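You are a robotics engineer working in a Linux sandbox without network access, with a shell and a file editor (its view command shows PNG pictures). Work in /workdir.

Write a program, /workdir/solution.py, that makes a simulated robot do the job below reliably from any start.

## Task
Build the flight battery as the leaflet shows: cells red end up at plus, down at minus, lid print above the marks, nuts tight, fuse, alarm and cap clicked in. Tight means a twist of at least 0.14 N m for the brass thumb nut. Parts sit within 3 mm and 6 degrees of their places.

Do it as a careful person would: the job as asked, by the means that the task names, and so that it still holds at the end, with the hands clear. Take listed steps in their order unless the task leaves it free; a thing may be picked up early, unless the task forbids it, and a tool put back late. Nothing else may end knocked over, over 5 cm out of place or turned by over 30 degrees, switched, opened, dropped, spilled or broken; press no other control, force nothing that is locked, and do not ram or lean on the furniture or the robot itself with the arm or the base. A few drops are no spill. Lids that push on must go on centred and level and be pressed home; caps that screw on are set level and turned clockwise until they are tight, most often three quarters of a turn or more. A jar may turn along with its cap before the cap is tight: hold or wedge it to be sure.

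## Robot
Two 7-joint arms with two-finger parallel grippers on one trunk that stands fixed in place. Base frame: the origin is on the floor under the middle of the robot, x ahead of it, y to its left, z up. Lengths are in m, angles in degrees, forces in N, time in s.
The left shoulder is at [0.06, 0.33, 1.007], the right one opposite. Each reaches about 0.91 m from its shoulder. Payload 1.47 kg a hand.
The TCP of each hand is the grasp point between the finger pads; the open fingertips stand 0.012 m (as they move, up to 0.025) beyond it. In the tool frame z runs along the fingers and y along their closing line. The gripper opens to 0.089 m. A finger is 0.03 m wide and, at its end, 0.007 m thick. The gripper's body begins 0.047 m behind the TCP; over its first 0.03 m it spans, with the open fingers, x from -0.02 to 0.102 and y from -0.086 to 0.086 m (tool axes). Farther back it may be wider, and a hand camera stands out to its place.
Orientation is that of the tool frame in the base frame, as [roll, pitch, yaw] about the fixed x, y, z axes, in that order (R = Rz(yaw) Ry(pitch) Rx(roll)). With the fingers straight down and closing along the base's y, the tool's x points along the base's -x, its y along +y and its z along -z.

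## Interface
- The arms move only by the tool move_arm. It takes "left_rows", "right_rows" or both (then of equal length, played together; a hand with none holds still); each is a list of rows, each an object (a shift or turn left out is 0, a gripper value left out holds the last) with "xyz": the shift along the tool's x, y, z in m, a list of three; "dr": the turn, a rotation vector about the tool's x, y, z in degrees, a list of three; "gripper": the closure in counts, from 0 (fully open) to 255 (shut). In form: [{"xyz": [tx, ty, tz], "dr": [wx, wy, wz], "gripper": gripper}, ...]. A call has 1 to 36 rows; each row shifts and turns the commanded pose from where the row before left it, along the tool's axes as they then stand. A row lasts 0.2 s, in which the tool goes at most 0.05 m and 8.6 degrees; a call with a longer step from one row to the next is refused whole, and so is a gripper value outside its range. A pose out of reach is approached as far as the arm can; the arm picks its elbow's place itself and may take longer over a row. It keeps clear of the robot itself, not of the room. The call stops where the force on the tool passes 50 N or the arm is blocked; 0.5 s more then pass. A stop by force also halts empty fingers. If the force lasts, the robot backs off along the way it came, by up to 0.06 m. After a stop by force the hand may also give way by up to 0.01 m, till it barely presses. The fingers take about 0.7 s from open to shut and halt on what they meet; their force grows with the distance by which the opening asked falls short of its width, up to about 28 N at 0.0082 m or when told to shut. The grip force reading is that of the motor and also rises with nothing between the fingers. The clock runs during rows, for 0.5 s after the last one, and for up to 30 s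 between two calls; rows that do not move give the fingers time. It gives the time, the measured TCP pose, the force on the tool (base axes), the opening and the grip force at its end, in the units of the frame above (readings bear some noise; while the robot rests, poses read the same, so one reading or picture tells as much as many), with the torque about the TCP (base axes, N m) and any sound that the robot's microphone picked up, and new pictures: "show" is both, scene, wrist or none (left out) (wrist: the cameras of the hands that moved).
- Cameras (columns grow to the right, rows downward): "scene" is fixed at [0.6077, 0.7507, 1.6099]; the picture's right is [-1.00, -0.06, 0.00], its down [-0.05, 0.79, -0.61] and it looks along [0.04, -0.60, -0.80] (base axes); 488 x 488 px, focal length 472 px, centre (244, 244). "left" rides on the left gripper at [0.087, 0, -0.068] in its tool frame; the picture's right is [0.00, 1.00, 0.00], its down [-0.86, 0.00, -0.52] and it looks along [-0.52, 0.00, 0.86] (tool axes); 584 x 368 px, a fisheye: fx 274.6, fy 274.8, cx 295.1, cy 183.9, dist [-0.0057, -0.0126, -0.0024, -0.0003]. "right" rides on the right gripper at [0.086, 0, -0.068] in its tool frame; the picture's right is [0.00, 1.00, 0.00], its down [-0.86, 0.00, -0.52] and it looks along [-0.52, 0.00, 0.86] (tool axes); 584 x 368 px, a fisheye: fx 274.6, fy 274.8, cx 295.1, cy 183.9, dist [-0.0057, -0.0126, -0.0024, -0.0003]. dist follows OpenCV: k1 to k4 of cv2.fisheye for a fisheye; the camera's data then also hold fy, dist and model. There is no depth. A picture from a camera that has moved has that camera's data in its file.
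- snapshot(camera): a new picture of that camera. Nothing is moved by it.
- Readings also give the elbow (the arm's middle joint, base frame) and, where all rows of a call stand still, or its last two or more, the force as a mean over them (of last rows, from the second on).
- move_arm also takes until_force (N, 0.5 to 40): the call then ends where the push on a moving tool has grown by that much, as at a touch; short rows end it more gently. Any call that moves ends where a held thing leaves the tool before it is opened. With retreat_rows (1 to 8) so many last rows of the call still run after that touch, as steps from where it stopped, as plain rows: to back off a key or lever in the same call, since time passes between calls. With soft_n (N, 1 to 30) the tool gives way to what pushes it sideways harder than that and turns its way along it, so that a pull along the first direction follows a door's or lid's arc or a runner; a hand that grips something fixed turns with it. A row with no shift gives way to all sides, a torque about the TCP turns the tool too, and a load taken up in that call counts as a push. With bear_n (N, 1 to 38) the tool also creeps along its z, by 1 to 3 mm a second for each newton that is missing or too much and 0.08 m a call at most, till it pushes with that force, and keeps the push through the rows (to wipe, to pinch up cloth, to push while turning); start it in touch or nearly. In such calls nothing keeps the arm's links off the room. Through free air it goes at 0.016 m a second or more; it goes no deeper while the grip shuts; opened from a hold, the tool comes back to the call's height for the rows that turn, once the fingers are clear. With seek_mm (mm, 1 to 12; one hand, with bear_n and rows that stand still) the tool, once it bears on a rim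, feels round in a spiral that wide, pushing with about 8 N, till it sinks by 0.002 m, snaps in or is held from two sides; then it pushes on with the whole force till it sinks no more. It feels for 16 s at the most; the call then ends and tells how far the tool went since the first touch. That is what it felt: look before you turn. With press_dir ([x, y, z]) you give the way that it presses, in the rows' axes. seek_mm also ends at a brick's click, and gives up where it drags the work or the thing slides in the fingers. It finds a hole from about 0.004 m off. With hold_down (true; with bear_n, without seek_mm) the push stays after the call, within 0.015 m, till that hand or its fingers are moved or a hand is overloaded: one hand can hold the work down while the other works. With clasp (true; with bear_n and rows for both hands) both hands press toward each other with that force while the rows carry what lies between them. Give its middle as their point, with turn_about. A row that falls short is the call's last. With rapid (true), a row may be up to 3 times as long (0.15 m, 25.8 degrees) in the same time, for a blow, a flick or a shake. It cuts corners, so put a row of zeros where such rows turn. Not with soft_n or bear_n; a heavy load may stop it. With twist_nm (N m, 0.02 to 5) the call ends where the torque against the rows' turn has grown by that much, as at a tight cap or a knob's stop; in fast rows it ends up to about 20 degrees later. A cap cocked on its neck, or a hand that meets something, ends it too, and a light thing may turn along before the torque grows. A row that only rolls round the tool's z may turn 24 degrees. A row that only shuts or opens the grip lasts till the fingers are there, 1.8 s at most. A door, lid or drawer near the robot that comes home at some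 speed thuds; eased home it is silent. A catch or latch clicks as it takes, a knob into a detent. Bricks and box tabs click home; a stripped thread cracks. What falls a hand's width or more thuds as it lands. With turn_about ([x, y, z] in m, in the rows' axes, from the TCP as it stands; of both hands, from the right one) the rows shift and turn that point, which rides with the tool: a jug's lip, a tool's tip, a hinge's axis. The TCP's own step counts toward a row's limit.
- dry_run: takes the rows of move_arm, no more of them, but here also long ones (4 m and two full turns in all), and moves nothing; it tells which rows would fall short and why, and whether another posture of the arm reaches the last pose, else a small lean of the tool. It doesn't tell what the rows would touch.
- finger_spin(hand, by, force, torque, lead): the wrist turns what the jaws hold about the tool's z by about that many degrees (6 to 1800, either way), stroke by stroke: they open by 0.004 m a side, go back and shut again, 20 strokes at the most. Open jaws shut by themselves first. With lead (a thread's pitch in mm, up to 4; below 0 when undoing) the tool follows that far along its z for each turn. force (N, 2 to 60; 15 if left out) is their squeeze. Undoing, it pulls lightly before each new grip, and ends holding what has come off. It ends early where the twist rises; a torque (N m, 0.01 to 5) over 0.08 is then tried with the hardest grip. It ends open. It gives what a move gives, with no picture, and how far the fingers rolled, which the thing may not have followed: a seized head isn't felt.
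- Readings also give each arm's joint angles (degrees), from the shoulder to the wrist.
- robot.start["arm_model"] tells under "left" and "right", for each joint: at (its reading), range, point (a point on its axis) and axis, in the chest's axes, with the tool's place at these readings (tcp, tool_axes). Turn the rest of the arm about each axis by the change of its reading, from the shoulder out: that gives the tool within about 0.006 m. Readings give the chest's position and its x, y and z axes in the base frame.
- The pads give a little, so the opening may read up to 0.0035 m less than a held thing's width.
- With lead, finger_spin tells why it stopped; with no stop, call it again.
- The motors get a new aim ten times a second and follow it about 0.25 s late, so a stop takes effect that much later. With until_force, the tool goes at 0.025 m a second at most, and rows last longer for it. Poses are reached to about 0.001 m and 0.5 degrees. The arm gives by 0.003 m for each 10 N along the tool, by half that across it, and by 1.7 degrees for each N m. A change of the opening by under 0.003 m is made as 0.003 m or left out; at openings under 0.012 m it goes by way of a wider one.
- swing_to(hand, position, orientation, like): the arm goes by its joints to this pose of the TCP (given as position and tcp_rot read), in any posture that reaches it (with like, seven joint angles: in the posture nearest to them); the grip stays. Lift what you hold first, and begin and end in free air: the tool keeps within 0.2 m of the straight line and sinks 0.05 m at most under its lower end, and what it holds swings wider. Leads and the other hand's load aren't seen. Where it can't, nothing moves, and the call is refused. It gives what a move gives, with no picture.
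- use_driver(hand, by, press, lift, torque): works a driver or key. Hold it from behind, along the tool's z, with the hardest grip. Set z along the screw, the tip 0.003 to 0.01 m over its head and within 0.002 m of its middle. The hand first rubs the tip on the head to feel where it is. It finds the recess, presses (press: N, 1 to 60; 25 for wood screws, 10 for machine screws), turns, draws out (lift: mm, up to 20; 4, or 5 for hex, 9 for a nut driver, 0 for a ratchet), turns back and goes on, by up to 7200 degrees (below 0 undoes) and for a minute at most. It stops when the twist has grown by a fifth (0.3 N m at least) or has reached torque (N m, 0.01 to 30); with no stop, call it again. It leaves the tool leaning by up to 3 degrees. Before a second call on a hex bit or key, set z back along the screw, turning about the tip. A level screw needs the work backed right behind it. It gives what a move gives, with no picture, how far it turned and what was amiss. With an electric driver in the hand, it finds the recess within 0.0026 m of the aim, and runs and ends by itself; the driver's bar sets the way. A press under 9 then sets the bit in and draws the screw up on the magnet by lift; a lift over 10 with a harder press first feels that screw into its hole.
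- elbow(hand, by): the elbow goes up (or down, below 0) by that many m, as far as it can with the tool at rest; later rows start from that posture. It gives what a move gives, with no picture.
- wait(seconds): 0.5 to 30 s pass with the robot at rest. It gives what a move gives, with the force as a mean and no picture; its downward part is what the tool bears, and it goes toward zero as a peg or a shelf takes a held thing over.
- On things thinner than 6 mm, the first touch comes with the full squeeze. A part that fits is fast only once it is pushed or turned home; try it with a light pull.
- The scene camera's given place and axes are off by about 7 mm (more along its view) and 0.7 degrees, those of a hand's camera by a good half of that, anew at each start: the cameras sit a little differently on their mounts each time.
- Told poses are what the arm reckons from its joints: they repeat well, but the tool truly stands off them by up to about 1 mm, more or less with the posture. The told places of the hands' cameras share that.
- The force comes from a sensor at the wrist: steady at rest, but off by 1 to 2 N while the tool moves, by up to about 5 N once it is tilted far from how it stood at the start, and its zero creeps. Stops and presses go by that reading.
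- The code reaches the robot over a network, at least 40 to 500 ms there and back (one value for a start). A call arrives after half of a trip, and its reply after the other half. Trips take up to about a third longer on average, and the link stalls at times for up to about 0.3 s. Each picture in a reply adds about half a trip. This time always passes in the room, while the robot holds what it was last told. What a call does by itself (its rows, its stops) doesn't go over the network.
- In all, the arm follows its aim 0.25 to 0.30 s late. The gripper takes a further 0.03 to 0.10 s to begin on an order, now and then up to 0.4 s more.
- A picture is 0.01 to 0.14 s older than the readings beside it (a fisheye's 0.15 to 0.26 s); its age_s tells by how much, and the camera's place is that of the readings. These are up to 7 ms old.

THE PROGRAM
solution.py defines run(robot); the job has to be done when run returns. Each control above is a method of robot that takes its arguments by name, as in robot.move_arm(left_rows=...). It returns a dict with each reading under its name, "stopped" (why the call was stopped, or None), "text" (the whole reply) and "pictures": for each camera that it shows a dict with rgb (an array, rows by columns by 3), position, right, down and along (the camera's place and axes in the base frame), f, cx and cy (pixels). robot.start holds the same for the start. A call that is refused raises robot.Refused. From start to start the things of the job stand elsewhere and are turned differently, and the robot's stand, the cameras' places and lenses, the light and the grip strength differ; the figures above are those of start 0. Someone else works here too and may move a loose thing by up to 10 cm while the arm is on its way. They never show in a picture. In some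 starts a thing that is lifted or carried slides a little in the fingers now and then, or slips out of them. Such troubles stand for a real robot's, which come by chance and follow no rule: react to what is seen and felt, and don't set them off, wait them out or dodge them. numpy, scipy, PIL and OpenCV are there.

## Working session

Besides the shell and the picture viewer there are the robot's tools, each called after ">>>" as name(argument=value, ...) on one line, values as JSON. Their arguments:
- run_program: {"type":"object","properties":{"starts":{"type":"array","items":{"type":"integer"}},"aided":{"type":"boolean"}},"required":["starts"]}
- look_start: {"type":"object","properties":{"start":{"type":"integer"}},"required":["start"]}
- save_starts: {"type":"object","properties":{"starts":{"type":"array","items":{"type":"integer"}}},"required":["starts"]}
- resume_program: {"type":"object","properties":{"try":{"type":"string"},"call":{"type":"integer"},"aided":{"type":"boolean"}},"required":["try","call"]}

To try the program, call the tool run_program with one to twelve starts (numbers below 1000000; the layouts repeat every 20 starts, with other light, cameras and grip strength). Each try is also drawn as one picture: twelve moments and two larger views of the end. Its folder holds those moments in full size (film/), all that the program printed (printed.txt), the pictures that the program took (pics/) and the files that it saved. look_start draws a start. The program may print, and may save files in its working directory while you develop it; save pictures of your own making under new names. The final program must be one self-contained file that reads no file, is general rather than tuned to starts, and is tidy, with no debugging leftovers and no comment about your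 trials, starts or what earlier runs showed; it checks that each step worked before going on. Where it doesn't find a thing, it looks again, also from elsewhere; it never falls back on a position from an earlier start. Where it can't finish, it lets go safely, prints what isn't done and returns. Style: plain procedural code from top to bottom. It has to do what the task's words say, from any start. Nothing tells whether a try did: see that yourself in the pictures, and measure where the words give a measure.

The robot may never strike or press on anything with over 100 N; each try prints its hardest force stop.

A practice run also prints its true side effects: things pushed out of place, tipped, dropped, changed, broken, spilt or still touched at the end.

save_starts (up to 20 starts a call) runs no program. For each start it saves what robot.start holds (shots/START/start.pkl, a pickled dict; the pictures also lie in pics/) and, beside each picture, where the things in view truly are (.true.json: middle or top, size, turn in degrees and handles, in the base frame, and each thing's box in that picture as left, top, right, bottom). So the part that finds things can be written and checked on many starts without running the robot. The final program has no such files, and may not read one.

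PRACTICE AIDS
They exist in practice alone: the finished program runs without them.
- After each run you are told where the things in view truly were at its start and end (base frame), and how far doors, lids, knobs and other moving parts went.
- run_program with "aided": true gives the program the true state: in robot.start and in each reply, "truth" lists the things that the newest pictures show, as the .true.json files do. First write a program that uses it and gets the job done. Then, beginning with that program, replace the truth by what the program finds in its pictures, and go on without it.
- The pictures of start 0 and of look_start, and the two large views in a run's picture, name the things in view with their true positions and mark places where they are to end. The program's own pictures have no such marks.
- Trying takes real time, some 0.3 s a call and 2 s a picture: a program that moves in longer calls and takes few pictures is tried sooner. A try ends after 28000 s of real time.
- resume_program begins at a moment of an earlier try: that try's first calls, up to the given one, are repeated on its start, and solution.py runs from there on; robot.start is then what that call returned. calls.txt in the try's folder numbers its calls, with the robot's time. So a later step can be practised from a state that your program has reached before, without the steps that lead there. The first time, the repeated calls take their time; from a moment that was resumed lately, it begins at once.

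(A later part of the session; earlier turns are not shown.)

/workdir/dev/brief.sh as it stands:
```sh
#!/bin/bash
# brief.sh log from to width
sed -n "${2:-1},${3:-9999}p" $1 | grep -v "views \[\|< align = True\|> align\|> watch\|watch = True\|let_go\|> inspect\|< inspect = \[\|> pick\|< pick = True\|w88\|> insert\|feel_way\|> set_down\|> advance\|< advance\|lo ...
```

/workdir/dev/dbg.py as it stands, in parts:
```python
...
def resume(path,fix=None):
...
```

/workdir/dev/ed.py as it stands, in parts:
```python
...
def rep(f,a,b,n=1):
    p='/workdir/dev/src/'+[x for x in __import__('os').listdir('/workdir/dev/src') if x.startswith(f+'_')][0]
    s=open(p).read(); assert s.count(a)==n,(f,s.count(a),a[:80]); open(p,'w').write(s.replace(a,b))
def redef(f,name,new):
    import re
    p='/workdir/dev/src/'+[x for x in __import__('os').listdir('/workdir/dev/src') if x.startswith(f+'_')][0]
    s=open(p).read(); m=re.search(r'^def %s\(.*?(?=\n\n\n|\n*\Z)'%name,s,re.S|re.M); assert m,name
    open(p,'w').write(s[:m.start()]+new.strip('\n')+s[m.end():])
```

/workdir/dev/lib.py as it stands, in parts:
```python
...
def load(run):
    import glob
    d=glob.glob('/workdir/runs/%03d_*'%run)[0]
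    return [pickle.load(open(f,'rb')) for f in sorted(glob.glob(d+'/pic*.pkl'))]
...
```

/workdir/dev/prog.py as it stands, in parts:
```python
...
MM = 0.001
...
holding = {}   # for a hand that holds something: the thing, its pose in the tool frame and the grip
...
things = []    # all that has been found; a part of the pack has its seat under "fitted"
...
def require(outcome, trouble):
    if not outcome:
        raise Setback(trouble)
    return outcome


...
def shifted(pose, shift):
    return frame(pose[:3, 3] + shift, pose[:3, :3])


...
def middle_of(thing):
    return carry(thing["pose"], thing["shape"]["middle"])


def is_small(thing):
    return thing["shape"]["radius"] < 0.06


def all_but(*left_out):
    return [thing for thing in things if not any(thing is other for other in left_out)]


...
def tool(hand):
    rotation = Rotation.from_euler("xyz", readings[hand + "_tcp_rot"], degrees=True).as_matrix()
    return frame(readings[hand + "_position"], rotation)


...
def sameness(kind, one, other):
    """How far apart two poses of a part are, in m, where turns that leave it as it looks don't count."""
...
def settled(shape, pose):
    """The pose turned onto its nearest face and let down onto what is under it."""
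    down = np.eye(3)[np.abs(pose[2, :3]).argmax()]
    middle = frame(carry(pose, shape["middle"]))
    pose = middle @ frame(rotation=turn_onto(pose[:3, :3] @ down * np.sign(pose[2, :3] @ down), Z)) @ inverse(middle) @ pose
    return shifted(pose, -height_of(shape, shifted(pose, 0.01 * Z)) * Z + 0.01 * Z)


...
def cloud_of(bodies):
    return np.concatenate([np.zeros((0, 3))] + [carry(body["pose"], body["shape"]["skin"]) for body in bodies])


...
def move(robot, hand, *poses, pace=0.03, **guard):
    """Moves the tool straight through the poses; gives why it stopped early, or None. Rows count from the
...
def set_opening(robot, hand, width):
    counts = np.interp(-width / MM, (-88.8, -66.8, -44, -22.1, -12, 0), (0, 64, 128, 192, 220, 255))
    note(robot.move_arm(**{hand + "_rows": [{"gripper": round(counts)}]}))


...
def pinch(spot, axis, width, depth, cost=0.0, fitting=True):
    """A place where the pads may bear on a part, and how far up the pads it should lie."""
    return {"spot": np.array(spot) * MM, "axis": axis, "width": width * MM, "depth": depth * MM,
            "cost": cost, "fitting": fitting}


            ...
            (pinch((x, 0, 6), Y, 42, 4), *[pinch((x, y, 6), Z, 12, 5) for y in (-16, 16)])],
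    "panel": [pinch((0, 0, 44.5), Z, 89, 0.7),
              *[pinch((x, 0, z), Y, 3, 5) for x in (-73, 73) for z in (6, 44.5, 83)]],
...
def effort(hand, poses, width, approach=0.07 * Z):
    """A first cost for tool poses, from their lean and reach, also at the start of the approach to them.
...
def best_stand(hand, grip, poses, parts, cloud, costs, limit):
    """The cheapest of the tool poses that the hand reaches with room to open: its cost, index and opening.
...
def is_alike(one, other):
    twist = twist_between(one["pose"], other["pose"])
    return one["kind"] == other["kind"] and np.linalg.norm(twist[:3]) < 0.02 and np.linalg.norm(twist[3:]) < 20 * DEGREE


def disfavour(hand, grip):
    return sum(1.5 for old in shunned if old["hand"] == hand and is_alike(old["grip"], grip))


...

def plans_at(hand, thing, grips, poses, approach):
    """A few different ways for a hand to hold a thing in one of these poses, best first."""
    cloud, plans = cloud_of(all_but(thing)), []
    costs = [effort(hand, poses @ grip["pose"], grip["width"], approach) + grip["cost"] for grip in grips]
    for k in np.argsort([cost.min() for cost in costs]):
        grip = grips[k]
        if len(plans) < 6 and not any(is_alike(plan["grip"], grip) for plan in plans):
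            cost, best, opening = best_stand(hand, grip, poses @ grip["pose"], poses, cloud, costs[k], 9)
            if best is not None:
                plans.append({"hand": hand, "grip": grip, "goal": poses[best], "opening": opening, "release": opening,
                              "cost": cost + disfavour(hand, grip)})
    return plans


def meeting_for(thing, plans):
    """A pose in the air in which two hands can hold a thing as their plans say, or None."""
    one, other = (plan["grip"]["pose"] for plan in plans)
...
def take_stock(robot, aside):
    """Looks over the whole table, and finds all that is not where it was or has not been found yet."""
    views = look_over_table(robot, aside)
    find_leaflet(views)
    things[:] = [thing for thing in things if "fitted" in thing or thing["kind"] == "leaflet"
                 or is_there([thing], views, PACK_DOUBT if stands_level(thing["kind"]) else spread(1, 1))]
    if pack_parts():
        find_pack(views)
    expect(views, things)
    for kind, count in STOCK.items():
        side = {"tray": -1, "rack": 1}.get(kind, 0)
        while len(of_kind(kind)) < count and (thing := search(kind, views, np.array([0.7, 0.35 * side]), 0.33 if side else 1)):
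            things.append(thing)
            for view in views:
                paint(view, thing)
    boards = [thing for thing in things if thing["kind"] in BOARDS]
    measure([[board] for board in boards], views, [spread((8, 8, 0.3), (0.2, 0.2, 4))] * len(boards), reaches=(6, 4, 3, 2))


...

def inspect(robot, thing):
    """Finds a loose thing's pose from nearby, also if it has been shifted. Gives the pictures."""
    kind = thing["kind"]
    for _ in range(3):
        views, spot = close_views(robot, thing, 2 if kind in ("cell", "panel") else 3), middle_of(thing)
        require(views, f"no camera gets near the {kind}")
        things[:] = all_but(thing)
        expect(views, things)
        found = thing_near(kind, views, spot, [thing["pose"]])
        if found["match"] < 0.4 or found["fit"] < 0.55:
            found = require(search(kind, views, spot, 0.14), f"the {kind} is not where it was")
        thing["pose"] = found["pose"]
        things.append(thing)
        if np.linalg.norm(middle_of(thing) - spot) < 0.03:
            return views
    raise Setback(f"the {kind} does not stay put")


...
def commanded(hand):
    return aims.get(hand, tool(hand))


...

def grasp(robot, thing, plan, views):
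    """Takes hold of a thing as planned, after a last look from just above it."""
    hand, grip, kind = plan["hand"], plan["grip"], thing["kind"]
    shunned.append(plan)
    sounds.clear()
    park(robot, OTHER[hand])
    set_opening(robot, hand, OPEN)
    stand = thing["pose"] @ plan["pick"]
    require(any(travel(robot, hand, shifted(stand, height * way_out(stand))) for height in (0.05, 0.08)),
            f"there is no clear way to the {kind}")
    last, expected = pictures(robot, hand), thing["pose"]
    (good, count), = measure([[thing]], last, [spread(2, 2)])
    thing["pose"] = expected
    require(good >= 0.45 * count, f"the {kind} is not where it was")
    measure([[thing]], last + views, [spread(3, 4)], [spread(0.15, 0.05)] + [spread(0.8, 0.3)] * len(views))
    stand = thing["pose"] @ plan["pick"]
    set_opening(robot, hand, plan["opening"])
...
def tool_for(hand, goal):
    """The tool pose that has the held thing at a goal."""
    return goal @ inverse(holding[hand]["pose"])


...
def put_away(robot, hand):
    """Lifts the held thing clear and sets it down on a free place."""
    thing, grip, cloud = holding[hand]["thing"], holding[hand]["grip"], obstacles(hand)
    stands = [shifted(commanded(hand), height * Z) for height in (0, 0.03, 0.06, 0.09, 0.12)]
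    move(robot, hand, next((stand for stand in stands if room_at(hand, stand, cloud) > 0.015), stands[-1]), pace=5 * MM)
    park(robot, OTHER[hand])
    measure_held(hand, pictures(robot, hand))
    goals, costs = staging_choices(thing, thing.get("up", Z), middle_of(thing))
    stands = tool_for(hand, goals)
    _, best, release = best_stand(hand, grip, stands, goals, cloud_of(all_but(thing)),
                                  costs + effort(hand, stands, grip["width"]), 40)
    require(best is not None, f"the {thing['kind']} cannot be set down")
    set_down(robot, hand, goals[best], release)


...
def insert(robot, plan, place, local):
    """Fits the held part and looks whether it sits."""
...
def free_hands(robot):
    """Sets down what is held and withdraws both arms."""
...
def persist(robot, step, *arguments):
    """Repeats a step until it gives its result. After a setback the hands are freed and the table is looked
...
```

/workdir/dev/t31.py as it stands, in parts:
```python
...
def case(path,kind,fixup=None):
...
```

```bash
cd /workdir/dev; cat dbg.py trace.txt full.sh res.sh sb.sh c.sh ed.py build.sh t31.py t32.py
```

```text
# development wrapper: tracing, saved pictures with the model's state, checkpoints for resume_program
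import os; os.environ['OMP_NUM_THREADS']=os.environ['OPENBLAS_NUM_THREADS']='1'
import sys,pickle,time,shutil,traceback,json,resource
import numpy as np, cv2
cv2.setNumThreads(1)
import prog as P
np.set_printoptions(precision=2,suppress=True,linewidth=200)
G={'calls':0,'depth':0,'view':0,'meas':0,'seats':None}
def log(*a):
    G['f'].write('%4d %4.0f '%(G['calls'],P.readings.get('time',0))+' '*G['depth']+' '.join(str(x) for x in a)+'\n'); G['f'].flush()
def fmt(x):
    if isinstance(x,dict):
        if 'shape' in x and 'pose' in x:
            R=x['pose'][:3,:3]; return '%s%s up%s yaw%.1f'%(x['kind'],np.round(P.middle_of(x)*1000,1),np.round(R[2],2),np.degrees(np.arctan2(R[1,0],R[0,0])))+(' m%.2f f%.2f'%(x['match'],x['fit']) if 'match' in x else '')
        if 'grip' in x: g=x['grip']; return 'plan(%s c%.1f %s place lean %d open %d/%d)'%(x['hand'],x['cost'],'XYZ'[g['axis'].argmax()],P.angle_between(-(x['goal']@g['pose'])[:3,2],P.Z),x['opening']*1000,x['release']*1000)
        if 'host' in x: return 'seat(%s %s)'%(x['kind'],np.round(x['pose'][:3,3]*1000))
        return '{}'
    if isinstance(x,np.ndarray):
        if x.shape==(4,4): return 'P%s z%s x%s'%(np.round(x[:3,3]*1000,1),np.round(x[:3,2],2),np.round(x[:3,0],2))
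        return str(x.tolist() if x.size<7 and x.dtype==int else np.round(x,4).tolist()) if x.size<7 else 'arr'
    if isinstance(x,(list,tuple)): return '['+','.join(fmt(y) for y in x[:7])+']'
    if isinstance(x,(float,np.floating)): return '%.4f'%x
    if isinstance(x,(str,bool,int,np.bool_)) or x is None: return str(x)
    return ''
class Robot:
    def __init__(s,r): s.r=r; s.Refused=r.Refused; s.start=r.start
    def __getattr__(s,n):
        def call(**kw):
            G['calls']+=1
            try: r=getattr(s.r,n)(**kw)
            except s.r.Refused as e:
                G['calls']-=1; log('REFUSED',n,str(e)[:30],P.joints(kw['hand']).round() if 'like' in kw else '',np.round(kw.get('like',0))); raise
            if n=='swing_to': open('swings.txt','a').write('%s %s %s %s\n'%(kw['hand'] in P.holding,P.joints(kw['hand']).round(),np.round(kw['like']),np.round(r[kw['hand']+'_joint angles'])))
            if n!='snapshot':
                h=kw.get('hand') or ('left' if 'left_rows' in kw else 'right')
                extra=[l for l in r['text'].split('\n') if l and not l.startswith(('left_','right_','chest','time')) and 'joints allow' not in l]
                if r['stopped'] or extra or abs(r[h+'_contact_force'][2])>5 or 'until_force' in kw or 'bear_n' in kw or n=='finger_spin' or 'gripper' in (kw.get(h+'_rows') or [{}])[0]:
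                    log('.',n,h,np.round(np.array(r[h+'_position'])*1000,1),'F',r[h+'_contact_force'],'T',r[h+'_wrist_torque'],'w%.1f'%(r[h+'_gripper_width']*1000),(r['stopped'] or '').replace('the force on the tool changed by as much as was asked; the commanded pose now lies on the row\'s line, as far along as the tool got','TOUCH'),' | '.join(extra).replace(r['stopped'] or '@','')[:500])
            return r
        return call
def strip(t): return {k:v for k,v in t.items() if k!='shape'}
def trace(name,enter=True):
    f=getattr(P,name)
    def g(*a,**k):
        s='%s(%s)'%(name,' '.join(x for x in (fmt(x) for x in a) if x and x not in('{}',) and not x.startswith('[{}')))
        if name in CHECK: checkpoint(name,a)
        if enter: log('>',s)
        G['depth']+=1; t0=time.process_time()
        try: r=f(*a,**k)
        except P.Setback as e:
            if not hasattr(e,'seen'): e.seen=1; log('SETBACK',name,e)
            raise
        finally: G['depth']-=1
        log('<',name if enter else s,'=',fmt(r),'%.0fs'%(time.process_time()-t0) if time.process_time()-t0>2 else '')
        return r
    setattr(P,name,g)
CHECK=('advance','free_hands','insert','bring_base_near','find_marks','tighten_nuts','make_fast')
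def checkpoint(name,a):
    shapes=[t.pop('shape') for t in P.things]
    try: pickle.dump({'things':P.things,'holding':P.holding,'mounts':P.mounts,'whites':P.whites,'readings':P.readings,'aims':P.aims,'homes':P.homes,'sounds':P.sounds,'seats':G['seats'],'name':name,'args':a[1:]},open('state%04d.pkl'%G['calls'],'wb'))
    finally:
        for t,s in zip(P.things,shapes): t['shape']=s
def restore(path):
    s=pickle.load(open(path,'rb'))
    P.things[:]=s['things']
    for t in P.things: t['shape']=P.shape_of(t['kind'])
    for k in('holding','mounts','whites','readings','aims','homes'): getattr(P,k).clear(); getattr(P,k).update(s.get(k,{}))
    G['seats']=s['seats']; return s
def patch():
    pictures,measure,build=P.pictures,P.measure,P.build
    def pics(robot,*hands):
        views=pictures(robot,*hands)
        for v in views:
            G['view']+=1; v['id']=G['view']
            pickle.dump({**{k:x for k,x in v.items() if k not in('rgb','hands')},'png':cv2.imencode('.png',v['rgb'])[1],'hands':[(h['pose'],P.readings[n+'_gripper_width']) for h,n in zip(v['hands'],(v['hand'],P.OTHER[v['hand']]))],'things':[(t['kind'],t['pose']) for t in P.things]},open('view%03d.pkl'%v['id'],'wb'))
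        log('views',[(v['id'],v['hand'][0]) for v in views]); return views
    def meas(groups,views,*a,**k):
        caller=sys._getframe(1).f_code.co_name
        if caller in('sharpened',): return measure(groups,views,*a,**k)
        targets=[g[0] for g in groups]
        before=[t['pose'] for t in targets]; r=measure(groups,views,*a,**k); G['meas']+=1
        pickle.dump({'views':[v['id'] for v in views],'targets':[(t['kind'],b,t['pose']) for t,b in zip(targets,before)],'things':[(t['kind'],t['pose']) for t in P.all_but(*targets)],'args':a,'refined':[v['refined'] for v in views],'riders':[[t['kind'] for t in g[1:]] for g in groups]},open('meas%03d.pkl'%G['meas'],'wb'))
        log('measure#%d'%G['meas'],caller,'; '.join('%s %d/%d d%s r%s'%(t['kind'],*f,(P.middle_of(t)-P.carry(b,t['shape']['middle']))*1000,np.degrees(P.turn_vector(t['pose'][:3,:3]@b[:3,:3].T)).round(1)) for t,b,f in zip(targets,before,r)))
        return r
    def bld(robot,seats): G['seats']=seats; return build(robot,seats)
    P.pictures,P.measure,P.build=pics,meas,bld
    for n in open('/workdir/dev/trace.txt').read().split():
        if hasattr(P,n.lstrip('-')): trace(n.lstrip('-'),not n.startswith('-'))
    travel=P.travel
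    def trav(robot,hand,goal,*a):
        r=travel(robot,hand,goal,*a)
        if not r: log('travel FAILED',hand,fmt(goal))
        return r
    P.travel=trav
def run(robot,hook=None):
    G['f']=open('log.txt','w'); shutil.copy('/workdir/dev/prog.py','prog_used.py'); patch(); r=Robot(robot); t0=time.time()
    try:
        if hook: hook(r)
        else: P.run(r)
    except SystemExit: log('exit')
    except Exception: log(traceback.format_exc()); print(traceback.format_exc()[-600:])
    log('END real %.0f cpu %.0f mem %d'%(time.time()-t0,time.process_time(),resource.getrusage(resource.RUSAGE_SELF).ru_maxrss/1000))
def resume(path,fix=None):
    def hook(r):
        s=restore(path); G['calls']=int(path[-8:-4]); P.note({k:v for k,v in r.start.items() if k!='arm_model'})
        if fix and fix(r,s): return
        if s['name'] in('bring_base_near','find_marks'):
            if s['name']=='bring_base_near': P.persist(r,P.bring_base_near)
            G['seats']=P.seats_of(P.persist(r,P.find_marks))
        elif s['name']=='insert':
            t=P.holding[s['args'][0]['hand']]['thing']; P.insert(r,*s['args']); P.make_fast(r,t,s['args'][1])
        elif s['name']=='free_hands': P.free_hands(r); P.take_stock(r,0)
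        elif s['name']=='tighten_nuts': P.persist(r,P.tighten_nuts)
        P.build(r,G['seats']); P.free_hands(r)
    return hook
calibrate_camera take_stock -search inspect pick set_down insert advance free_hands put_away bring_base_near find_marks -plan_transfer -plan_staging -site_for watch align offer lower_in -misfit -height_over -follow_slide -sits let_go tighten_nuts spin make_fast press_home find_pack slide_rack press
#!/bin/bash
cd /workdir/dev; ./build.sh
cat > /workdir/solution.py <<EOT
import sys; sys.path.insert(0,'/workdir/dev')
import dbg
def run(robot): dbg.run(robot)
EOT
#!/bin/bash
# res.sh run_dir call : make solution.py resume there
cat > /workdir/solution.py <<EOT
import sys; sys.path.insert(0,'/workdir/dev')
import dbg
def run(robot): dbg.run(robot,dbg.resume('/workdir/runs/$1/state$(printf %04d $2).pkl'))
EOT
#!/bin/bash
# sb.sh RUN : setbacks per start
for d in ../runs/$1*; do echo "== ${d##*/} $(tail -1 $d/log.txt | sed -E 's/ +/ /g') refused $(grep -c REFUSED $d/log.txt)"; grep "SETBACK\|Traceback" $d/log.txt | sed -E 's/^ *([0-9]+) +[0-9]+ +SETBACK /\1 /' | awk '{k=$0; sub(/^[0-9]+ /,"",k); if(k==p){n++} else {if(p!="")printf "%s%s; ",f,(n>1?" x" n:""); f=$0;n=1;p=k}} END{printf "%s%s\n",f,(n>1?" x" n:"")}'; done
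#!/bin/bash
# c.sh RUN_START from_call to_call width : condensed log between calls
f=$(ls -d ../runs/${1/_/*start})/log.txt
awk -v a=$2 -v b=$3 '$1+0>=a && $1+0<=b' $f > /tmp/cut.txt
./brief.sh /tmp/cut.txt 1 99999 ${4:-170} | grep -v "follow_slide\|< misfit\|is_there\|take_stock\|free_hands\|make_fast\|< put_away" | sed -E 's/stopped in row [0-9]+ \([a-z]+ hand\)://; s/^ *([0-9]+) [0-9]+ /\1 /; s/plan_transfer/pt/; s/< sits\(.*\) = /sits /; s/measure#/m/'
import sys
def rep(f,a,b,n=1):
    p='/workdir/dev/src/'+[x for x in __import__('os').listdir('/workdir/dev/src') if x.startswith(f+'_')][0]
    s=open(p).read(); assert s.count(a)==n,(f,s.count(a),a[:80]); open(p,'w').write(s.replace(a,b))
def redef(f,name,new):
    import re
    p='/workdir/dev/src/'+[x for x in __import__('os').listdir('/workdir/dev/src') if x.startswith(f+'_')][0]
    s=open(p).read(); m=re.search(r'^def %s\(.*?(?=\n\n\n|\n*\Z)'%name,s,re.S|re.M); assert m,name
    open(p,'w').write(s[:m.start()]+new.strip('\n')+s[m.end():])
#!/bin/sh
cd /workdir/dev && cat src/[a-z]_*.py > prog.py
from t9 import *
import dbg
def case(path,kind,fixup=None):
    s=dbg.restore(path); holding.clear()
    t=min([t for t in of_kind(kind) if 'fitted' not in t],key=lambda t:abs(t['pose'][2,2]) if kind=='panel' else 0)
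    if fixup: fixup(t)
    place=[p for p in s['seats'] if p['kind']==kind][0]
    goals=host_of(place)['pose']@place['pose']@symmetries(kind); t0=time.time()
    r=plan_handover(t,goals,side_step(place)+(STATIONS[kind][0]+25)*MM*Z)
    print(desc(t),'%.0fs'%(time.time()-t0))
    if r:
        for p in r[:2]:
            st=r[2]@p['grip']['pose']; print('  ',p['hand'],p['grip']['spot']*1000,p['grip']['width'],'c%.1f'%p['cost'],p['opening'],dbg.fmt(st),posture(p['hand'],st).round())
def mv(d): 
    def f(t): t['pose']=shifted(t['pose'],np.array(d))
    return f
def roll(a):
    def f(t): t['pose']=settled(t['shape'],flipped(t['shape'],t['pose'],X,a))
    return f
from t31 import *
s=dbg.restore('../runs/020_start218/state0731.pkl'); t=min([t for t in of_kind('panel')],key=lambda t:abs(t['pose'][2,2]))
t['pose']=shifted(t['pose'],np.array((-0.02,0.05,0)))
G=grips_of('panel',True); print(len(G),[(g['pose'][:3,3],g['pose'][:3,2]) for g in G if g['width']>0.08])
for h in HANDS: print(h,[(p['grip']['spot'],p['cost']) for p in plans_at(h,t,G,pick_variants(t),0.07*Z)])
for g in G:
    if g['width']>0.08:
        p=pick_variants(t)@g['pose']; print(effort('left',p,0.089),height_of(hand_shape(89),p),hand_room(0.089,p[0],cloud_of(all_but(t))))
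place=[p for p in s['seats'] if p['kind']=='panel'][0]; goals=host_of(place)['pose']@place['pose']@symmetries('panel')
for h in HANDS: print(h,[(p['grip']['spot']*1000,round(p['cost'],1)) for p in plans_at(h,t,grips_of('panel'),goals,0.07*Z)])
```

```bash
cd /workdir/dev; ls ../runs | tr '\n' ' '; echo; for r in 020 021 024 025; do ./sb.sh $r; done 2>&1 | cut -c1-420; grep -h "> set_down" ../runs/02[0-5]*/log.txt | wc -l; cat x4.py
```

```text
002_start1 003_start0 004_start0 005_start0 005_start20 005_start40 006_start20 007_start100 007_start101 007_start102 007_start103 007_start104 007_start105 007_start106 007_start107 007_start108 007_start109 008_start110 008_start111 008_start112 008_start113 008_start114 008_start115 008_start116 008_start117 008_start118 008_start119 009_start0 010_start0 011_start0 012_start0 013_start0 014_start0 015_start0 016_start0 017_start0 018_start0 019_start10 019_start15 019_start2 019_start9 020_start201 020_start203 020_start205 020_start207 020_start212 020_start218 021_start221 021_start225 021_start227 021_start229 021_start232 021_start238 022_start225 023_start225 024_start225 025_start244 025_start246 025_start248 025_start253 025_start256 025_start257 026_start218 027_start218 
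== 020_start201 1414 2137 END real 1151 cpu 236 mem 250 refused 0
450 pick the grid is not where it was x2; 647 align the link is not to be seen in the fingers; 962 pick the fingers did not close on the lid x10
== 020_start203 2274 3730 END real 2293 cpu 294 mem 252 refused 1
169 find_marks the base is not where it was; 615 align the link is not to be seen in the fingers; 736 offer the link slipped out of the fingers; 901 lower_in the panel slipped out of the fingers; 1092 offer the pack is not where it was; 1494 lower_in the fuse does not go in; 1550 pick there is no clear way to the fuse x2; 1798 lower_in the fuse does not go in x4; 2264 put_away the fuse cannot be set down x2
== 020_start205 1194 2486 END real 1372 cpu 156 mem 240 refused 2
751 offer the pack is not where it was; 1158 lower_in the fuse does not go in; 1162 put_away the fuse cannot be set down x10
== 020_start207  525 867 END real 480 cpu 87 mem 217 refused 1
378 offer the pack is not where it was; 490 offer there is no clear way to the pack; 493 put_away the grid cannot be set down x10
== 020_start212  979 1479 END real 770 cpu 124 mem 213 refused 1
399 offer there is no clear way to the pack x10
== 020_start218 1121 1869 END real 939 cpu 168 mem 245 refused 0
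420 advance no grip on the grid is within reach; 471 pick the grid slipped out of the fingers; 701 offer the panel slipped out of the fingers; 784 advance no grip on the panel is within reach x10
== 021_start221  966 1572 END real 881 cpu 240 mem 215 refused 0
78 pick the base slipped out of the fingers; 427 pick the cell slipped out of the fingers; 560 offer the grid slipped out of the fingers; 608 pick the grid is not where it was; 651 advance no grip on the grid is within reach; 719 inspect the grid does not stay put; 762 advance no grip on the grid is within reach; 831 inspect the grid does not stay put; 874 advance no grip on the grid is within reach x2; 964 pick the 
== 021_start225 2448 3798 END real 2660 cpu 289 mem 246 refused 16
315 offer the cell slipped out of the fingers; 1068 lower_in the fuse does not go in x10
== 021_start227 1047 1555 END real 877 cpu 180 mem 238 refused 2
355 offer the cell slipped out of the fingers; 702 inspect the panel is not where it was; 740 advance no grip on the panel is within reach x9
== 021_start229 2381 4421 END real 2969 cpu 309 mem 260 refused 14
315 pick the cell slipped out of the fingers; 877 spin the nut is not in its place; 1165 lower_in the fuse does not go in; 1280 insert the fuse does not sit in its place; 1454 lower_in the fuse does not go in x7
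== 021_start232 1145 1826 END real 1077 cpu 188 mem 211 refused 0
958 spin there is no clear way to the pack x10
== 021_start238 2174 4277 END real 2696 cpu 300 mem 270 refused 8
700 pick the fingers did not close on the lid; 1258 lower_in the fuse does not go in x6; 2090 find_pack the pack is not to be seen x4
== 024_start225 1140 1879 END real 154 cpu 9 mem 135 refused 0

== 025_start244 1365 2505 END real 1628 cpu 193 mem 213 refused 0

== 025_start246  712 1072 END real 669 cpu 133 mem 208 refused 0
136 offer the cell slipped out of the fingers; 445 advance no loose cell is to be seen; 486 inspect the cell is not where it was; 516 advance no loose cell is to be seen x8
== 025_start248 1242 2097 END real 1386 cpu 170 mem 211 refused 0

== 025_start253 1355 2203 END real 1461 cpu 191 mem 235 refused 2
775 inspect the lid is not where it was; 1156 pick the fingers did not close on the alarm
== 025_start256 1285 2218 END real 1471 cpu 178 mem 237 refused 0
1080 inspect the alarm is not where it was
== 025_start257 1614 3196 END real 1944 cpu 255 mem 243 refused 0
80 set_down the base slipped out of the fingers; 361 lower_in the cell slipped out of the fingers; 883 advance no grip on the lid is within reach; 926 inspect the lid is not where it was; 974 pick the lid is not where it was x4
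93
import dbg, prog as P, numpy as np
from prog import *
log=dbg.log
def fix(robot,s):
    panel=[t for t in of_kind('panel') if abs(t['pose'][2,1])>0.8][0]
    hand='left'; set_opening(robot,hand,0.03)
    top=frame((*middle_of(panel)[:2],TABLE+0.003+tip_at(0.03)),pointing(-46,0))
    assert P.travel(robot,hand,shifted(top,0.04*Z)); move(robot,hand,shifted(top,0.006*Z),pace=0.01)
    move(robot,hand,shifted(top,-0.004*Z),pace=MM,until_force=4); log('RESULT touch',tool(hand)[2,3]-top[2,3])
    move(robot,hand,shifted(tool(hand),0.055*Y),pace=3*MM,bear_n=6); log('RESULT dragged',tool(hand)[:3,3]-top[:3,3],readings[hand+'_contact_force'])
    P.rise(robot,hand,0.04); panel['pose']=shifted(panel['pose'],0.055*Y); log('RESULT expected',dbg.fmt(panel))
    for trial,(tilt,push,extra) in enumerate(((5,2,1),(5,2,0),(8,3,2))):
        views=P.inspect(robot,panel); log('RESULT panel',dbg.fmt(panel))
        hand='left'; best=None
        for sy,sx in product((1,-1),(1,-1)):
            y=unit(panel['pose'][:3,2]*(1,1,0))*sy; R=np.c_[np.cross(y,-Z),y,-Z]
            mid=middle_of(panel)+sx*0.042*panel['pose'][:3,0]; mid[2]=TABLE+tip_at(OPEN)
            pose=frame(mid,R); a=posture(hand,pose)
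            if a is not None:
                room=hand_room(OPEN,shifted(pose,MM*Z),cloud_of(all_but(panel)),(0,0.02,0.04)); log('opt',sy,sx,room,strain(a))
                if room>0 and (best is None or strain(a)<best[0]): best=strain(a),pose
        stand=best[1]; park(robot,'right'); set_opening(robot,hand,OPEN)
        assert P.travel(robot,hand,shifted(stand,0.05*Z))
        last=P.pictures(robot,hand); before=panel['pose']; rel=inverse(before)@stand
        P.measure([[panel]], last + views, [spread((3,3,0.1), (0.1,0.1,4))], [spread(0.15, 0.05)] + [spread(0.8, 0.3)] * len(views))
        stand=panel['pose']@rel; stand=frame((*stand[:2,3],TABLE+tip_at(OPEN)),turn_onto(stand[:3,2],-Z)@stand[:3,:3])
        tip=frame((0,OPEN/2,tip_at(OPEN)))
        def at(aside,angle,up): return shifted(stand@tip@frame((0,aside*MM,0),turn(X,angle))@inverse(tip),up*MM*Z)
        log('other tip height',carry(at(4,tilt,0),np.array([0,-OPEN/2,tip_at(OPEN)]))[2]-TABLE)
        move(robot,hand,at(4,tilt,15),pace=0.01)
        move(robot,hand,at(4,tilt,-3),pace=MM,until_force=2.5)
        h=(carry(tool(hand),tip[:3,3])[2]-TABLE)/MM; log('RESULT touch',h)
        move(robot,hand,at(-push,tilt,h+0.7),pace=1*MM); log('RESULT pushed',readings[hand+'_contact_force'],(carry(tool(hand),tip[:3,3])[2]-TABLE)/MM)
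        P.pictures(robot,hand)
        for k in range(1,6):
            move(robot,hand,at(-push-extra*k/5,tilt*(1-k/5),h+0.7)); log('RESULT rolled',k,readings[hand+'_contact_force'],readings[hand+'_wrist_torque'],readings[hand+'_gripper_width'])
        P.pictures(robot,hand)
        move(robot,hand,at(-push-extra,0,h-3),pace=0.5*MM,until_force=8); log('RESULT down',(carry(tool(hand),tip[:3,3])[2]-TABLE)/MM,readings[hand+'_contact_force'],readings[hand+'_wrist_torque'])
        move(robot,hand,at(-push-extra,0,h+0.3),pace=0.5*MM)
        set_opening(robot,hand,0.08); log('RESULT shut',readings[hand+'_gripper_width'],readings[hand+'_grip_force'])
        move(robot,hand,at(-push-extra,0,20),pace=2*MM); log('RESULT lifted',readings[hand+'_gripper_width'],readings[hand+'_contact_force'])
        P.pictures(robot,hand)
        move(robot,hand,at(-push-extra,0,h+1),pace=2*MM,until_force=4)
        set_opening(robot,hand,OPEN); P.rise(robot,hand,0.02); P.pictures(robot,hand); P.rise(robot,hand,0.03)
    return True
```

```bash
cd /workdir/dev; cat > /tmp/e.py <<'EOF'
import sys; sys.path.insert(0,'/workdir/dev')
from ed import *
rep('e','pinch((0, 0, 44.5), Z, 89, 0.7)','pinch((0, 0, 44.5), Z, 89, 0.3)')
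redef('e','plans_at','''
def plans_at(hand, thing, grips, poses, approach):
    """Ways for a hand to hold a thing in one of these poses: two at most for each pinch, either way round."""
    cloud, plans = cloud_of(all_but(thing)), []
    costs = [effort(hand, poses @ grip["pose"], grip["width"], approach) + grip["cost"] for grip in grips]
    for k in np.argsort([cost.min() for cost in costs]):
        grip = grips[k]
        rivals = [plan["grip"] for plan in plans
                  if plan["grip"]["spot"] is grip["spot"] and plan["grip"]["pose"][:3, 1] @ grip["pose"][:3, 1] > 0]
        if len(rivals) < 2 and not any(is_alike(rival, grip) for rival in rivals):
            cost, best, opening = best_stand(hand, grip, poses @ grip["pose"], poses, cloud, costs[k], 9)
            if best is not None:
                plans.append({"hand": hand, "grip": grip, "goal": poses[best], "opening": opening, "release": opening,
                              "cost": cost + disfavour(hand, grip)})
    return plans
''')
rep('f','''def inspect(robot, thing):''','''def flatten(thing):
    """Takes a panel that seems to lie nearly flat to lie quite flat."""
    flat = settled(thing["shape"], thing["pose"])
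    if thing["kind"] == "panel" and abs(flat[2, 1]) > 0.9 and sameness("panel", flat, thing["pose"]) < 4 * MM:
        thing["pose"] = flat


def inspect(robot, thing):''')
rep('f','''        things.append(thing)
        if np.linalg.norm(middle_of(thing) - spot) < 0.03:''','''        things.append(thing)
        flatten(thing)
        if np.linalg.norm(middle_of(thing) - spot) < 0.03:''')
rep('f','''    stand = thing["pose"] @ plan["pick"]
    set_opening(robot, hand, plan["opening"])''','''    flatten(thing)
    stand = thing["pose"] @ plan["pick"]
    set_opening(robot, hand, plan["opening"])''')
rep('f','''    grasp(robot, thing, plan, views)
    require(not move(robot, hand, shifted(commanded(hand), 0.016 * Z), pace=4 * MM)''','''    grasp(robot, thing, plan, views)
    thing["origin"] = tool(hand) @ holding[hand]["pose"]
    require(not move(robot, hand, shifted(commanded(hand), 0.016 * Z), pace=4 * MM)''')
rep('f','''    stands = tool_for(hand, goals)
    _, best, release''','''    if not is_small(thing) and "origin" in thing:
        goals, costs = np.r_[goals, [thing["origin"]]], np.r_[costs, 0 if thing["kind"] == "panel" else 10]
    stands = tool_for(hand, goals)
    _, best, release''')
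rep('f','"""Lifts the held thing clear and sets it down on a free place."""','"""Lifts the held thing clear and sets it down on a free place. A long part may go back where it was."""')
EOF
python /tmp/e.py; ./build.sh; echo -n " hand_over drag tilt_in -plan_handover grasp" >> trace.txt; sed -i ':a;N;$!ba;s/\n/ /g' trace.txt; cat > /tmp/t.py <<'EOF'
import sys; sys.path.insert(0,'/workdir/dev')
from t31 import *
def fl(d):
    def f(t): t['pose']=shifted(t['pose'],np.array(d)); flatten(t)
    return f
for d in ((0,0,0),(-0.02,0.05,0),(-0.1,0.08,0)):
    case('../runs/020_start218/state0731.pkl','panel',fl(d))
case('../runs/021_start221/state0590.pkl','grid')
EOF
python /tmp/t.py
```

```text
panel [704.2 108.3 741.5] up[0. 1. 0.] yaw133.6 4s
panel [684.2 158.3 741.5] up[0. 1. 0.] yaw133.6 3s
   left [ 0.   0.  44.5] 0.089 c0.6 0.094 P[553.8 256.5 927.5] z[-0.35 -0.61 -0.71] x[-0.87  0.5   0.  ] [ -8.  28.   0.  91.  34.  92. 134.]
   right [-42.   0.  83.] 0.003 c3.1 0.008 P[566.6 194.7 959.6] z[ 0.35  0.61 -0.71] x[-0.87  0.5   0.  ] [  45.   29.    2.   96.   40.   13. -140.]
panel [604.2 188.3 741. ] up[-0.    1.   -0.02] yaw133.7 1s
grid [730.1  23.3 754.3] up[-0.01  0.03 -1.  ] yaw-76.6 5s
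   left [-45.   0.   5.] 0.028 c0.3 0.044 P[ 499.9 -223.4  920. ] z[ 0.26 -0.97  0.  ] x[-0.97 -0.26  0.  ] [ 36.  58.   2.  94. -41. -68. -74.]
   right [0. 0. 6.] 0.028 c0.1 0.044 P[ 550.  -263.3  920. ] z[ 0.  1. -0.] x[1. 0. 0.] [-22.  36.   0. 107.  72. 103. -56.]
```

```bash
cd /workdir/dev; ./res.sh 020_start218 731; cat ../solution.py; cat > res2.sh <<'EOF'
#!/bin/bash
# res2.sh run_dir call kind : resume there and stop once that kind is all fitted
cat > /workdir/solution.py <<EOT
import sys; sys.path.insert(0,'/workdir/dev')
import dbg, prog as P
def fix(r,s):
    if s['name']=='free_hands': P.free_hands(r)
    P.take_stock(r,0)
    for place in s['seats']:
        if place['kind']=='$3' and not any(t.get('fitted') is place for t in P.things): P.persist(r,P.advance,place)
    return True
def run(robot): dbg.run(robot,dbg.resume('/workdir/runs/$1/state$(printf %04d $2).pkl',fix))
EOT
EOF
chmod +x res2.sh; ./res2.sh 020_start218 731 panel; python - <<'EOF'
import pickle
s=pickle.load(open('/workdir/runs/020_start218/state0731.pkl','rb')); print(s['name'],[ (t['kind'],'fitted' in t) for t in s['things']])
s=pickle.load(open('/workdir/runs/021_start221/state0590.pkl','rb')); print(s['name'])
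EOF
```

```text
import sys; sys.path.insert(0,'/workdir/dev')
import dbg
def run(robot): dbg.run(robot,dbg.resume('/workdir/runs/020_start218/state0731.pkl'))
advance [('tray', False), ('rack', False), ('lid', False), ('panel', False), ('fuse', False), ('cap', False), ('nut', False), ('nut', False), ('alarm', False), ('base', True), ('cell', True), ('cell', True), ('cell', True), ('cell', True), ('cell', True), ('cell', True), ('grid', True), ('link', True), ('link', True), ('link', True), ('panel', False)]
advance
```

>>> resume_program(try="020_start218", call=731)

```text
start 218: the program ran to its end; ended at 1806 s after 360 calls; force stops 0; side effects: none; picture: runs/028_start218/film.png
truly, at the start (base frame, m): pack base middle [0.7, 0.149, 0.8], turned -19.0 degrees; blue cell middle [0.595, 0.479, 0.783], turned -165.0 degrees; blue cell middle [0.596, 0.376, 0.783], turned -90.0 degrees; blue cell middle [0.661, 0.376, 0.783], turned -90.0 degrees; blue cell middle [0.661, 0.436, 0.783], turned -90.0 degrees; blue cell middle [0.549, 0.195, 0.775], turned -142.0 degrees; blue cell middle [0.661, 0.316, 0.783], turned -90.0 degrees; side panel middle [0.752, 0.377, 0.793], turned -90.0 degrees; side panel middle [0.822, 0.377, 0.793], turned -90.0 degrees; cell grid middle [0.76, -0.399, 0.76], turned 101.0 degrees; copper link middle [0.601, 0.023, 0.748], turned 41.0 degrees; copper link middle [0.618, -0.088, 0.748], turned 45.0 degrees; copper link middle [0.783, 0.019, 0.748], turned -2.0 degrees; pack lid middle [0.829, -0.265, 0.758], turned -87.0 degrees; brass thumb nut middle [0.596, -0.116, 0.747], turned 71.0 degrees; brass thumb nut middle [0.498, -0.215, 0.747], turned -90.0 degrees
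truly, at the end (base frame, m): pack base middle [0.589, 0.0, 0.8], turned -130.0 degrees; blue cell middle [0.63, 0.047, 0.781], turned -152.0 degrees; side panel middle [0.601, -0.011, 0.791], turned 50.0 degrees; side panel middle [0.577, 0.01, 0.791], turned -130.0 degrees; cell grid middle [0.589, 0.0, 0.823], turned 50.0 degrees; copper link middle [0.621, 0.038, 0.824], turned -130.0 degrees; copper link middle [0.589, 0.0, 0.824], turned 50.0 degrees; copper link middle [0.556, -0.038, 0.824], turned -130.0 degrees; pack lid middle [0.829, -0.265, 0.758], turned -87.0 degrees; brass thumb nut middle [0.596, -0.116, 0.747], turned 71.0 degrees; brass thumb nut middle [0.498, -0.215, 0.747], turned -90.0 degrees; blade fuse middle [0.672, -0.372, 0.752], turned -120.0 degrees; voltage alarm middle [0.677, -0.244, 0.755], turned -161.0 degrees; dust cap middle [0.646, -0.275, 0.762], turned -87.0 degrees; cell rack middle [0.619, 0.377, 0.755], turned -90.0 degrees; fittings board middle [0.714, -0.272, 0.748], turned -87.0 degrees
```

```bash
cd /workdir/dev; ./c.sh 028_218 731 1000 190 | head -120
```

```text
759 > find_pack()
759 < find_pack = None 
759 < search(nut [0.7,0.0] 1) = nut[495.8 -215.1 750.2] up[0.49 0.17 -0.86] yaw35.5 
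759 > slide_rack(rack[706.1 375.9 748.7] up[0. -0. 1.] yaw-89.8)
759 < pt(rack[706.1 375.9 748.7] up[0. -0. 1.] yaw-89.8 arr [0.0]) = plan(left c0.1 X place lean 0 open 47/47) 2s
759 > grasp(rack[706.1 375.9 748.7] up[0. -0. 1.] yaw-89.8 plan(left c0.1 X place lean 0 open 47/47) [])
763 m13 grasp rack 646/887 d[-0.18 -0.17 -0.05] r[-0.2 -0.1 0.]
763 m14 grasp rack 644/887 d[-0.18 -0.18 -0.05] r[-0.2 -0.1 0.]
764 . left [660.8 375.6 823.6] F [-0.6,0.4,0.5] w47.3 
766 . left [661.3 376.2 778.8] F [-0.7,0.3,0.6] w47.3 
767 . left [661.3 376.1 773.4] F [-0.7,0.4,0.6] w47.3 
768 . left [661.2 376. 773.7] F [-1.1,0.4,1.0] w30.7 
768 < grasp = None 
769 . left [573. 376.1 773.5] F [-0.3,0.4,0.4] w30.7 
770 . left [572.9 376.1 773.5] F [-0.5,0.6,0.4] w48.0 
771 < slide_rack = None 3s
779 < pt(panel[733.4 376.7 792.6] up[-0. 0.02 1.] yaw-89.7 arr [0.0,0.0] [-0.0123,0.0105,0.079]) = plan(left c1.2 Y place lean 0 open 19/8) 3s
779 > grasp(panel[733.4 376.7 792.6] up[-0. 0.02 1.] yaw-89.7 plan(left c1.2 Y place lean 0 open 19/8))
784 m15 grasp panel 132/136 d[-0.07 0.05 0.73] r[0.1 0.5 0.1]
784 m16 grasp panel 493/518 d[0.05 -0.1 0.45] r[-0.1 0.3 0.1]
785 . left [730.8 376.9 898.6] F [-0.7,0.4,0.8] w18.5 
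787 . left [732.3 376.6 854.9] F [-0.8,0.7,0.6] w18.5 
788 . left [732.2 376.7 848.3] F [-0.7,0.5,0.7] w18.5 
789 . left [732.3 376.7 848.3] F [-0.3,0.7,0.7] w3.1 
789 < grasp = None 
802 m18 panel 150/154 d[0.61 0.67 -1.37] r[0.5 0.3 -0.]; base 241/400 d[0.49 -0.01 0.04] r[0. 0. 0.]
806 m19 panel 153/155 d[0.19 0.16 -0.36] r[0.4 0.4 -0.]; base 239/382 d[0.15 -0.28 -0.17] r[0. 0. 0.1]
808 . left [576.7 9.7 849.] F [-0.7,0.7,1.1] w2.9  TOUCH 
808 < height 0.0007 
809 . left [576.5 8.9 849.5] F [-0.3,0.7,1.8] w7.9 
813 < height 0.0007 
813 m20 sits panel 198/227 d[-0.89 0.08 -0.88] r[0.3 0.6 0.]; base 258/291 d[-0.65 0.51 0.02] r[0. 0. 0.1]
813 < height -0.0009 
813 sits True 
813 travel FAILED right P[420. -500. 1000.] z[0.26 0. -0.97] x[0.97 0. 0.26]
825 < pt(panel[705.9 107.9 741.5] up[0. -1. 0.] yaw-46.4 arr [0.0,0.0] [0.0124,-0.0105,0.079]) = None 
825 < plan_handover(panel[705.9 107.9 741.5] up[0. -1. 0.] yaw-46.4 arr [0.0124,-0.0105,0.079]) = None 
825 > drag(panel[705.9 107.9 741.5] up[0. -1. 0.] yaw-46.4)
828 . left [709.7 124.5 834.1] F [-0.5,0.6,1.2] w0.0 
832 . left [705.1 109.5 768.5] F [-0.6,0.9,1.8] w0.0  TOUCH 
833 . left [713.4 158.5 768.3] F [-0.6,-0.7,4.6] w0.0 
834 < drag = None 
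842 < pt(panel[713.8 151.4 741.5] up[0. -1. -0.] yaw133.2 arr [0.0,0.0] [0.0124,-0.0105,0.079]) = None 
842 < plan_handover(panel[713.8 151.4 741.5] up[0. -1. -0.] yaw133.2 arr [0.0124,-0.0105,0.079]) = [plan(left c0.1 Z place lean 0 open 105/105),plan(right c3.1 Y place lean 0 open 8/8)
842 > hand_over(panel[713.8 151.4 741.5] up[0. -1. -0.] yaw133.2 plan(left c0.1 Z place lean 0 open 105/105) plan(right c3.1 Y place lean 0 open 8/8) P[550. 272.3 881.5] z[-0. -0.5 0.8
842 > grasp(panel[713.8 151.4 741.5] up[0. -1. -0.] yaw133.2 plan(left c0.1 Z place lean 0 open 105/105))
847 m21 grasp panel 194/198 d[-0.45 0.84 -0.43] r[0.2 0.5 0.1]
847 m22 grasp panel 582/612 d[-0.35 0.83 -0.49] r[-0.1 0.4 0.1]
849 > tilt_in(left P[713.4 152.2 752.1] z[0. 0. -1.] x[0.69 -0.73 0.])
854 . left [720.1 158.1 752.3] F [-1.0,-0.5,1.7] w89.3 
854 < tilt_in = None 
855 . left [720.2 158.3 752.6] F [-0.3,0.4,1.9] w89.3 
855 < grasp = None 
864 m23 panel 188/198 d[-0.24 -0.18 -0.49] r[0.4 -0.2 0.3]
864 > grasp(panel[549.6 249.9 920.] up[-0. -0.51 0.86] yaw-179.7 plan(right c3.1 Y place lean 0 open 8/8) [])
869 m24 grasp panel 114/139 d[0.42 0.16 -0.21] r[-0.1 -0.4 -0.5]
869 m25 grasp panel 120/137 d[0.43 0.14 -0.19] r[-0.1 -1.5 -1.1]
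870 . right [506.7 197.1 1011.3] F [0.1,0.3,-0.5] w8.9 
872 . right [505.6 219.2 970.7] F [0.2,0.4,-0.4] w8.9 
873 . right [505.8 223. 966.4] F [0.3,0.4,-0.6] w8.9 
874 . right [505.8 222.8 966.6] F [0.0,0.6,-0.6] w2.9 
874 < grasp = None 
875 . left [549.7 259.5 925.4] F [-0.7,0.3,0.4] w89.3 
878 < hand_over = None 
888 m27 panel 253/282 d[0.58 0.44 -0.8] r[-1.6 1.5 -0.1]; base 277/384 d[-0.22 -0.11 -0.23] r[0. -0. 0.1]
892 m28 panel 237/267 d[0.14 0.07 -0.15] r[-0.2 0.3 -0.1]; base 281/383 d[-0.15 0.15 -0.29] r[0. -0. -0.1]
896 m29 panel 242/284 d[-0.01 0.07 -0.23] r[-0. 0.1 -0.1]; base 261/372 d[-0.06 -0.25 -0.28] r[0. -0. 0.]
900 m30 panel 250/283 d[0.28 0.12 0.01] r[0.4 -0.2 -0.1]; base 276/376 d[-0.06 -0.23 -0.18] r[0. -0. -0.]
902 . right [572.2 -45.7 894.7] F [-0.6,0.5,-0.2] w2.9  TOUCH 
902 < height 0.0483 
905 . right [571.1 -45.7 894.7] F [-0.1,0.7,-0.8] w2.9  TOUCH 
905 < height 0.0481 
910 m31 panel 252/284 d[0.02 -0.01 -0.08] r[0.1 0.1 -0.]; base 289/367 d[0.04 0.16 -0.26] r[0. -0. 0.1]
912 . right [572. -45.4 894.6] F [-0.2,0.6,-0.4] w2.9  TOUCH 
912 < height 0.0479 
915 . right [572. -45.9 894.7] F [-0.3,0.3,-0.7] w2.9  TOUCH 
915 < height 0.0479 
920 m32 panel 248/282 d[0.16 0.04 -0.02] r[0.4 -0.2 -0.1]; base 280/367 d[-0.19 -0.06 -0.27] r[0. -0. -0.1]
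924 m33 panel 253/287 d[0.33 0.04 0.14] r[-0.1 0.3 -0.1]; base 285/374 d[0.19 -0.06 -0.2] r[0. -0. 0.1]
926 . right [570.8 -45.6 894.5] F [-0.3,0.8,-0.9] w2.9  TOUCH 
926 < height 0.0476 
929 . right [572.3 -45.8 894.6] F [-0.4,0.8,-0.6] w2.9  TOUCH 
929 < height 0.0479 
934 m34 panel 256/288 d[0.08 0.04 -0.23] r[0.3 -0.1 -0.1]; base 277/373 d[-0.01 0.1 -0.18] r[0. -0. -0.]
936 . right [571.9 -44.8 894.3] F [-0.2,0.4,-0.8] w2.9  TOUCH 
936 < height 0.0470 
939 . right [571.2 -46.4 894.4] F [-0.4,0.6,-0.8] w2.9  TOUCH 
939 < height 0.0474 
944 m35 panel 250/284 d[0.1 -0.03 0.06] r[-0.1 0.3 -0.]; base 286/368 d[-0.07 0.07 -0.27] r[0. -0. -0.]
946 . right [572.4 -45.2 894.3] F [-0.2,0.4,-0.6] w2.9  TOUCH 
946 < height 0.0473 
949 . right [571.1 -44.9 894.4] F [-0.3,0.5,-0.8] w2.9  TOUCH 
949 < height 0.0476 
954 m36 panel 251/284 d[-0.04 -0.07 -0.12] r[0.1 0. -0.1]; base 268/369 d[-0.07 -0.1 -0.16] r[0. -0. -0.1]
956 . right [571.4 -46.8 894.4] F [-0.2,0.4,-0.7] w2.9  TOUCH 
956 < height 0.0472 
959 . right [571.9 -44.4 894.2] F [-0.2,0.6,-0.7] w2.9  TOUCH 
959 < height 0.0470 
964 m37 panel 247/285 d[-0.05 0.06 -0.21] r[0.3 -0.1 -0.]; base 267/368 d[0.05 0.1 -0.26] r[0. -0. -0.]
966 . right [571. -45.6 894.2] F [-0.4,0.5,-0.8] w2.9  TOUCH 
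966 < height 0.0467 
969 . right [572.8 -45.4 894.] F [-0.1,0.7,-0.6] w2.9  TOUCH 
969 < height 0.0465 
970 > put_away(right)
974 m38 panel 96/109 d[-0.05 0.09 -0.03] r[0.8 -0.3 0.]
979 m39 panel 99/108 d[0.13 -0.15 0.49] r[0.3 -0.1 -0.]
981 . right [550.9 115.9 846.4] F [-0.3,0.4,-1.9] w2.9 
982 . right [551.1 116.3 842.2] F [-0.2,0.2,-1.1] w2.9 
983 . right [551.1 116.2 841.3] F [-0.3,0.4,-1.0] w18.7 
```

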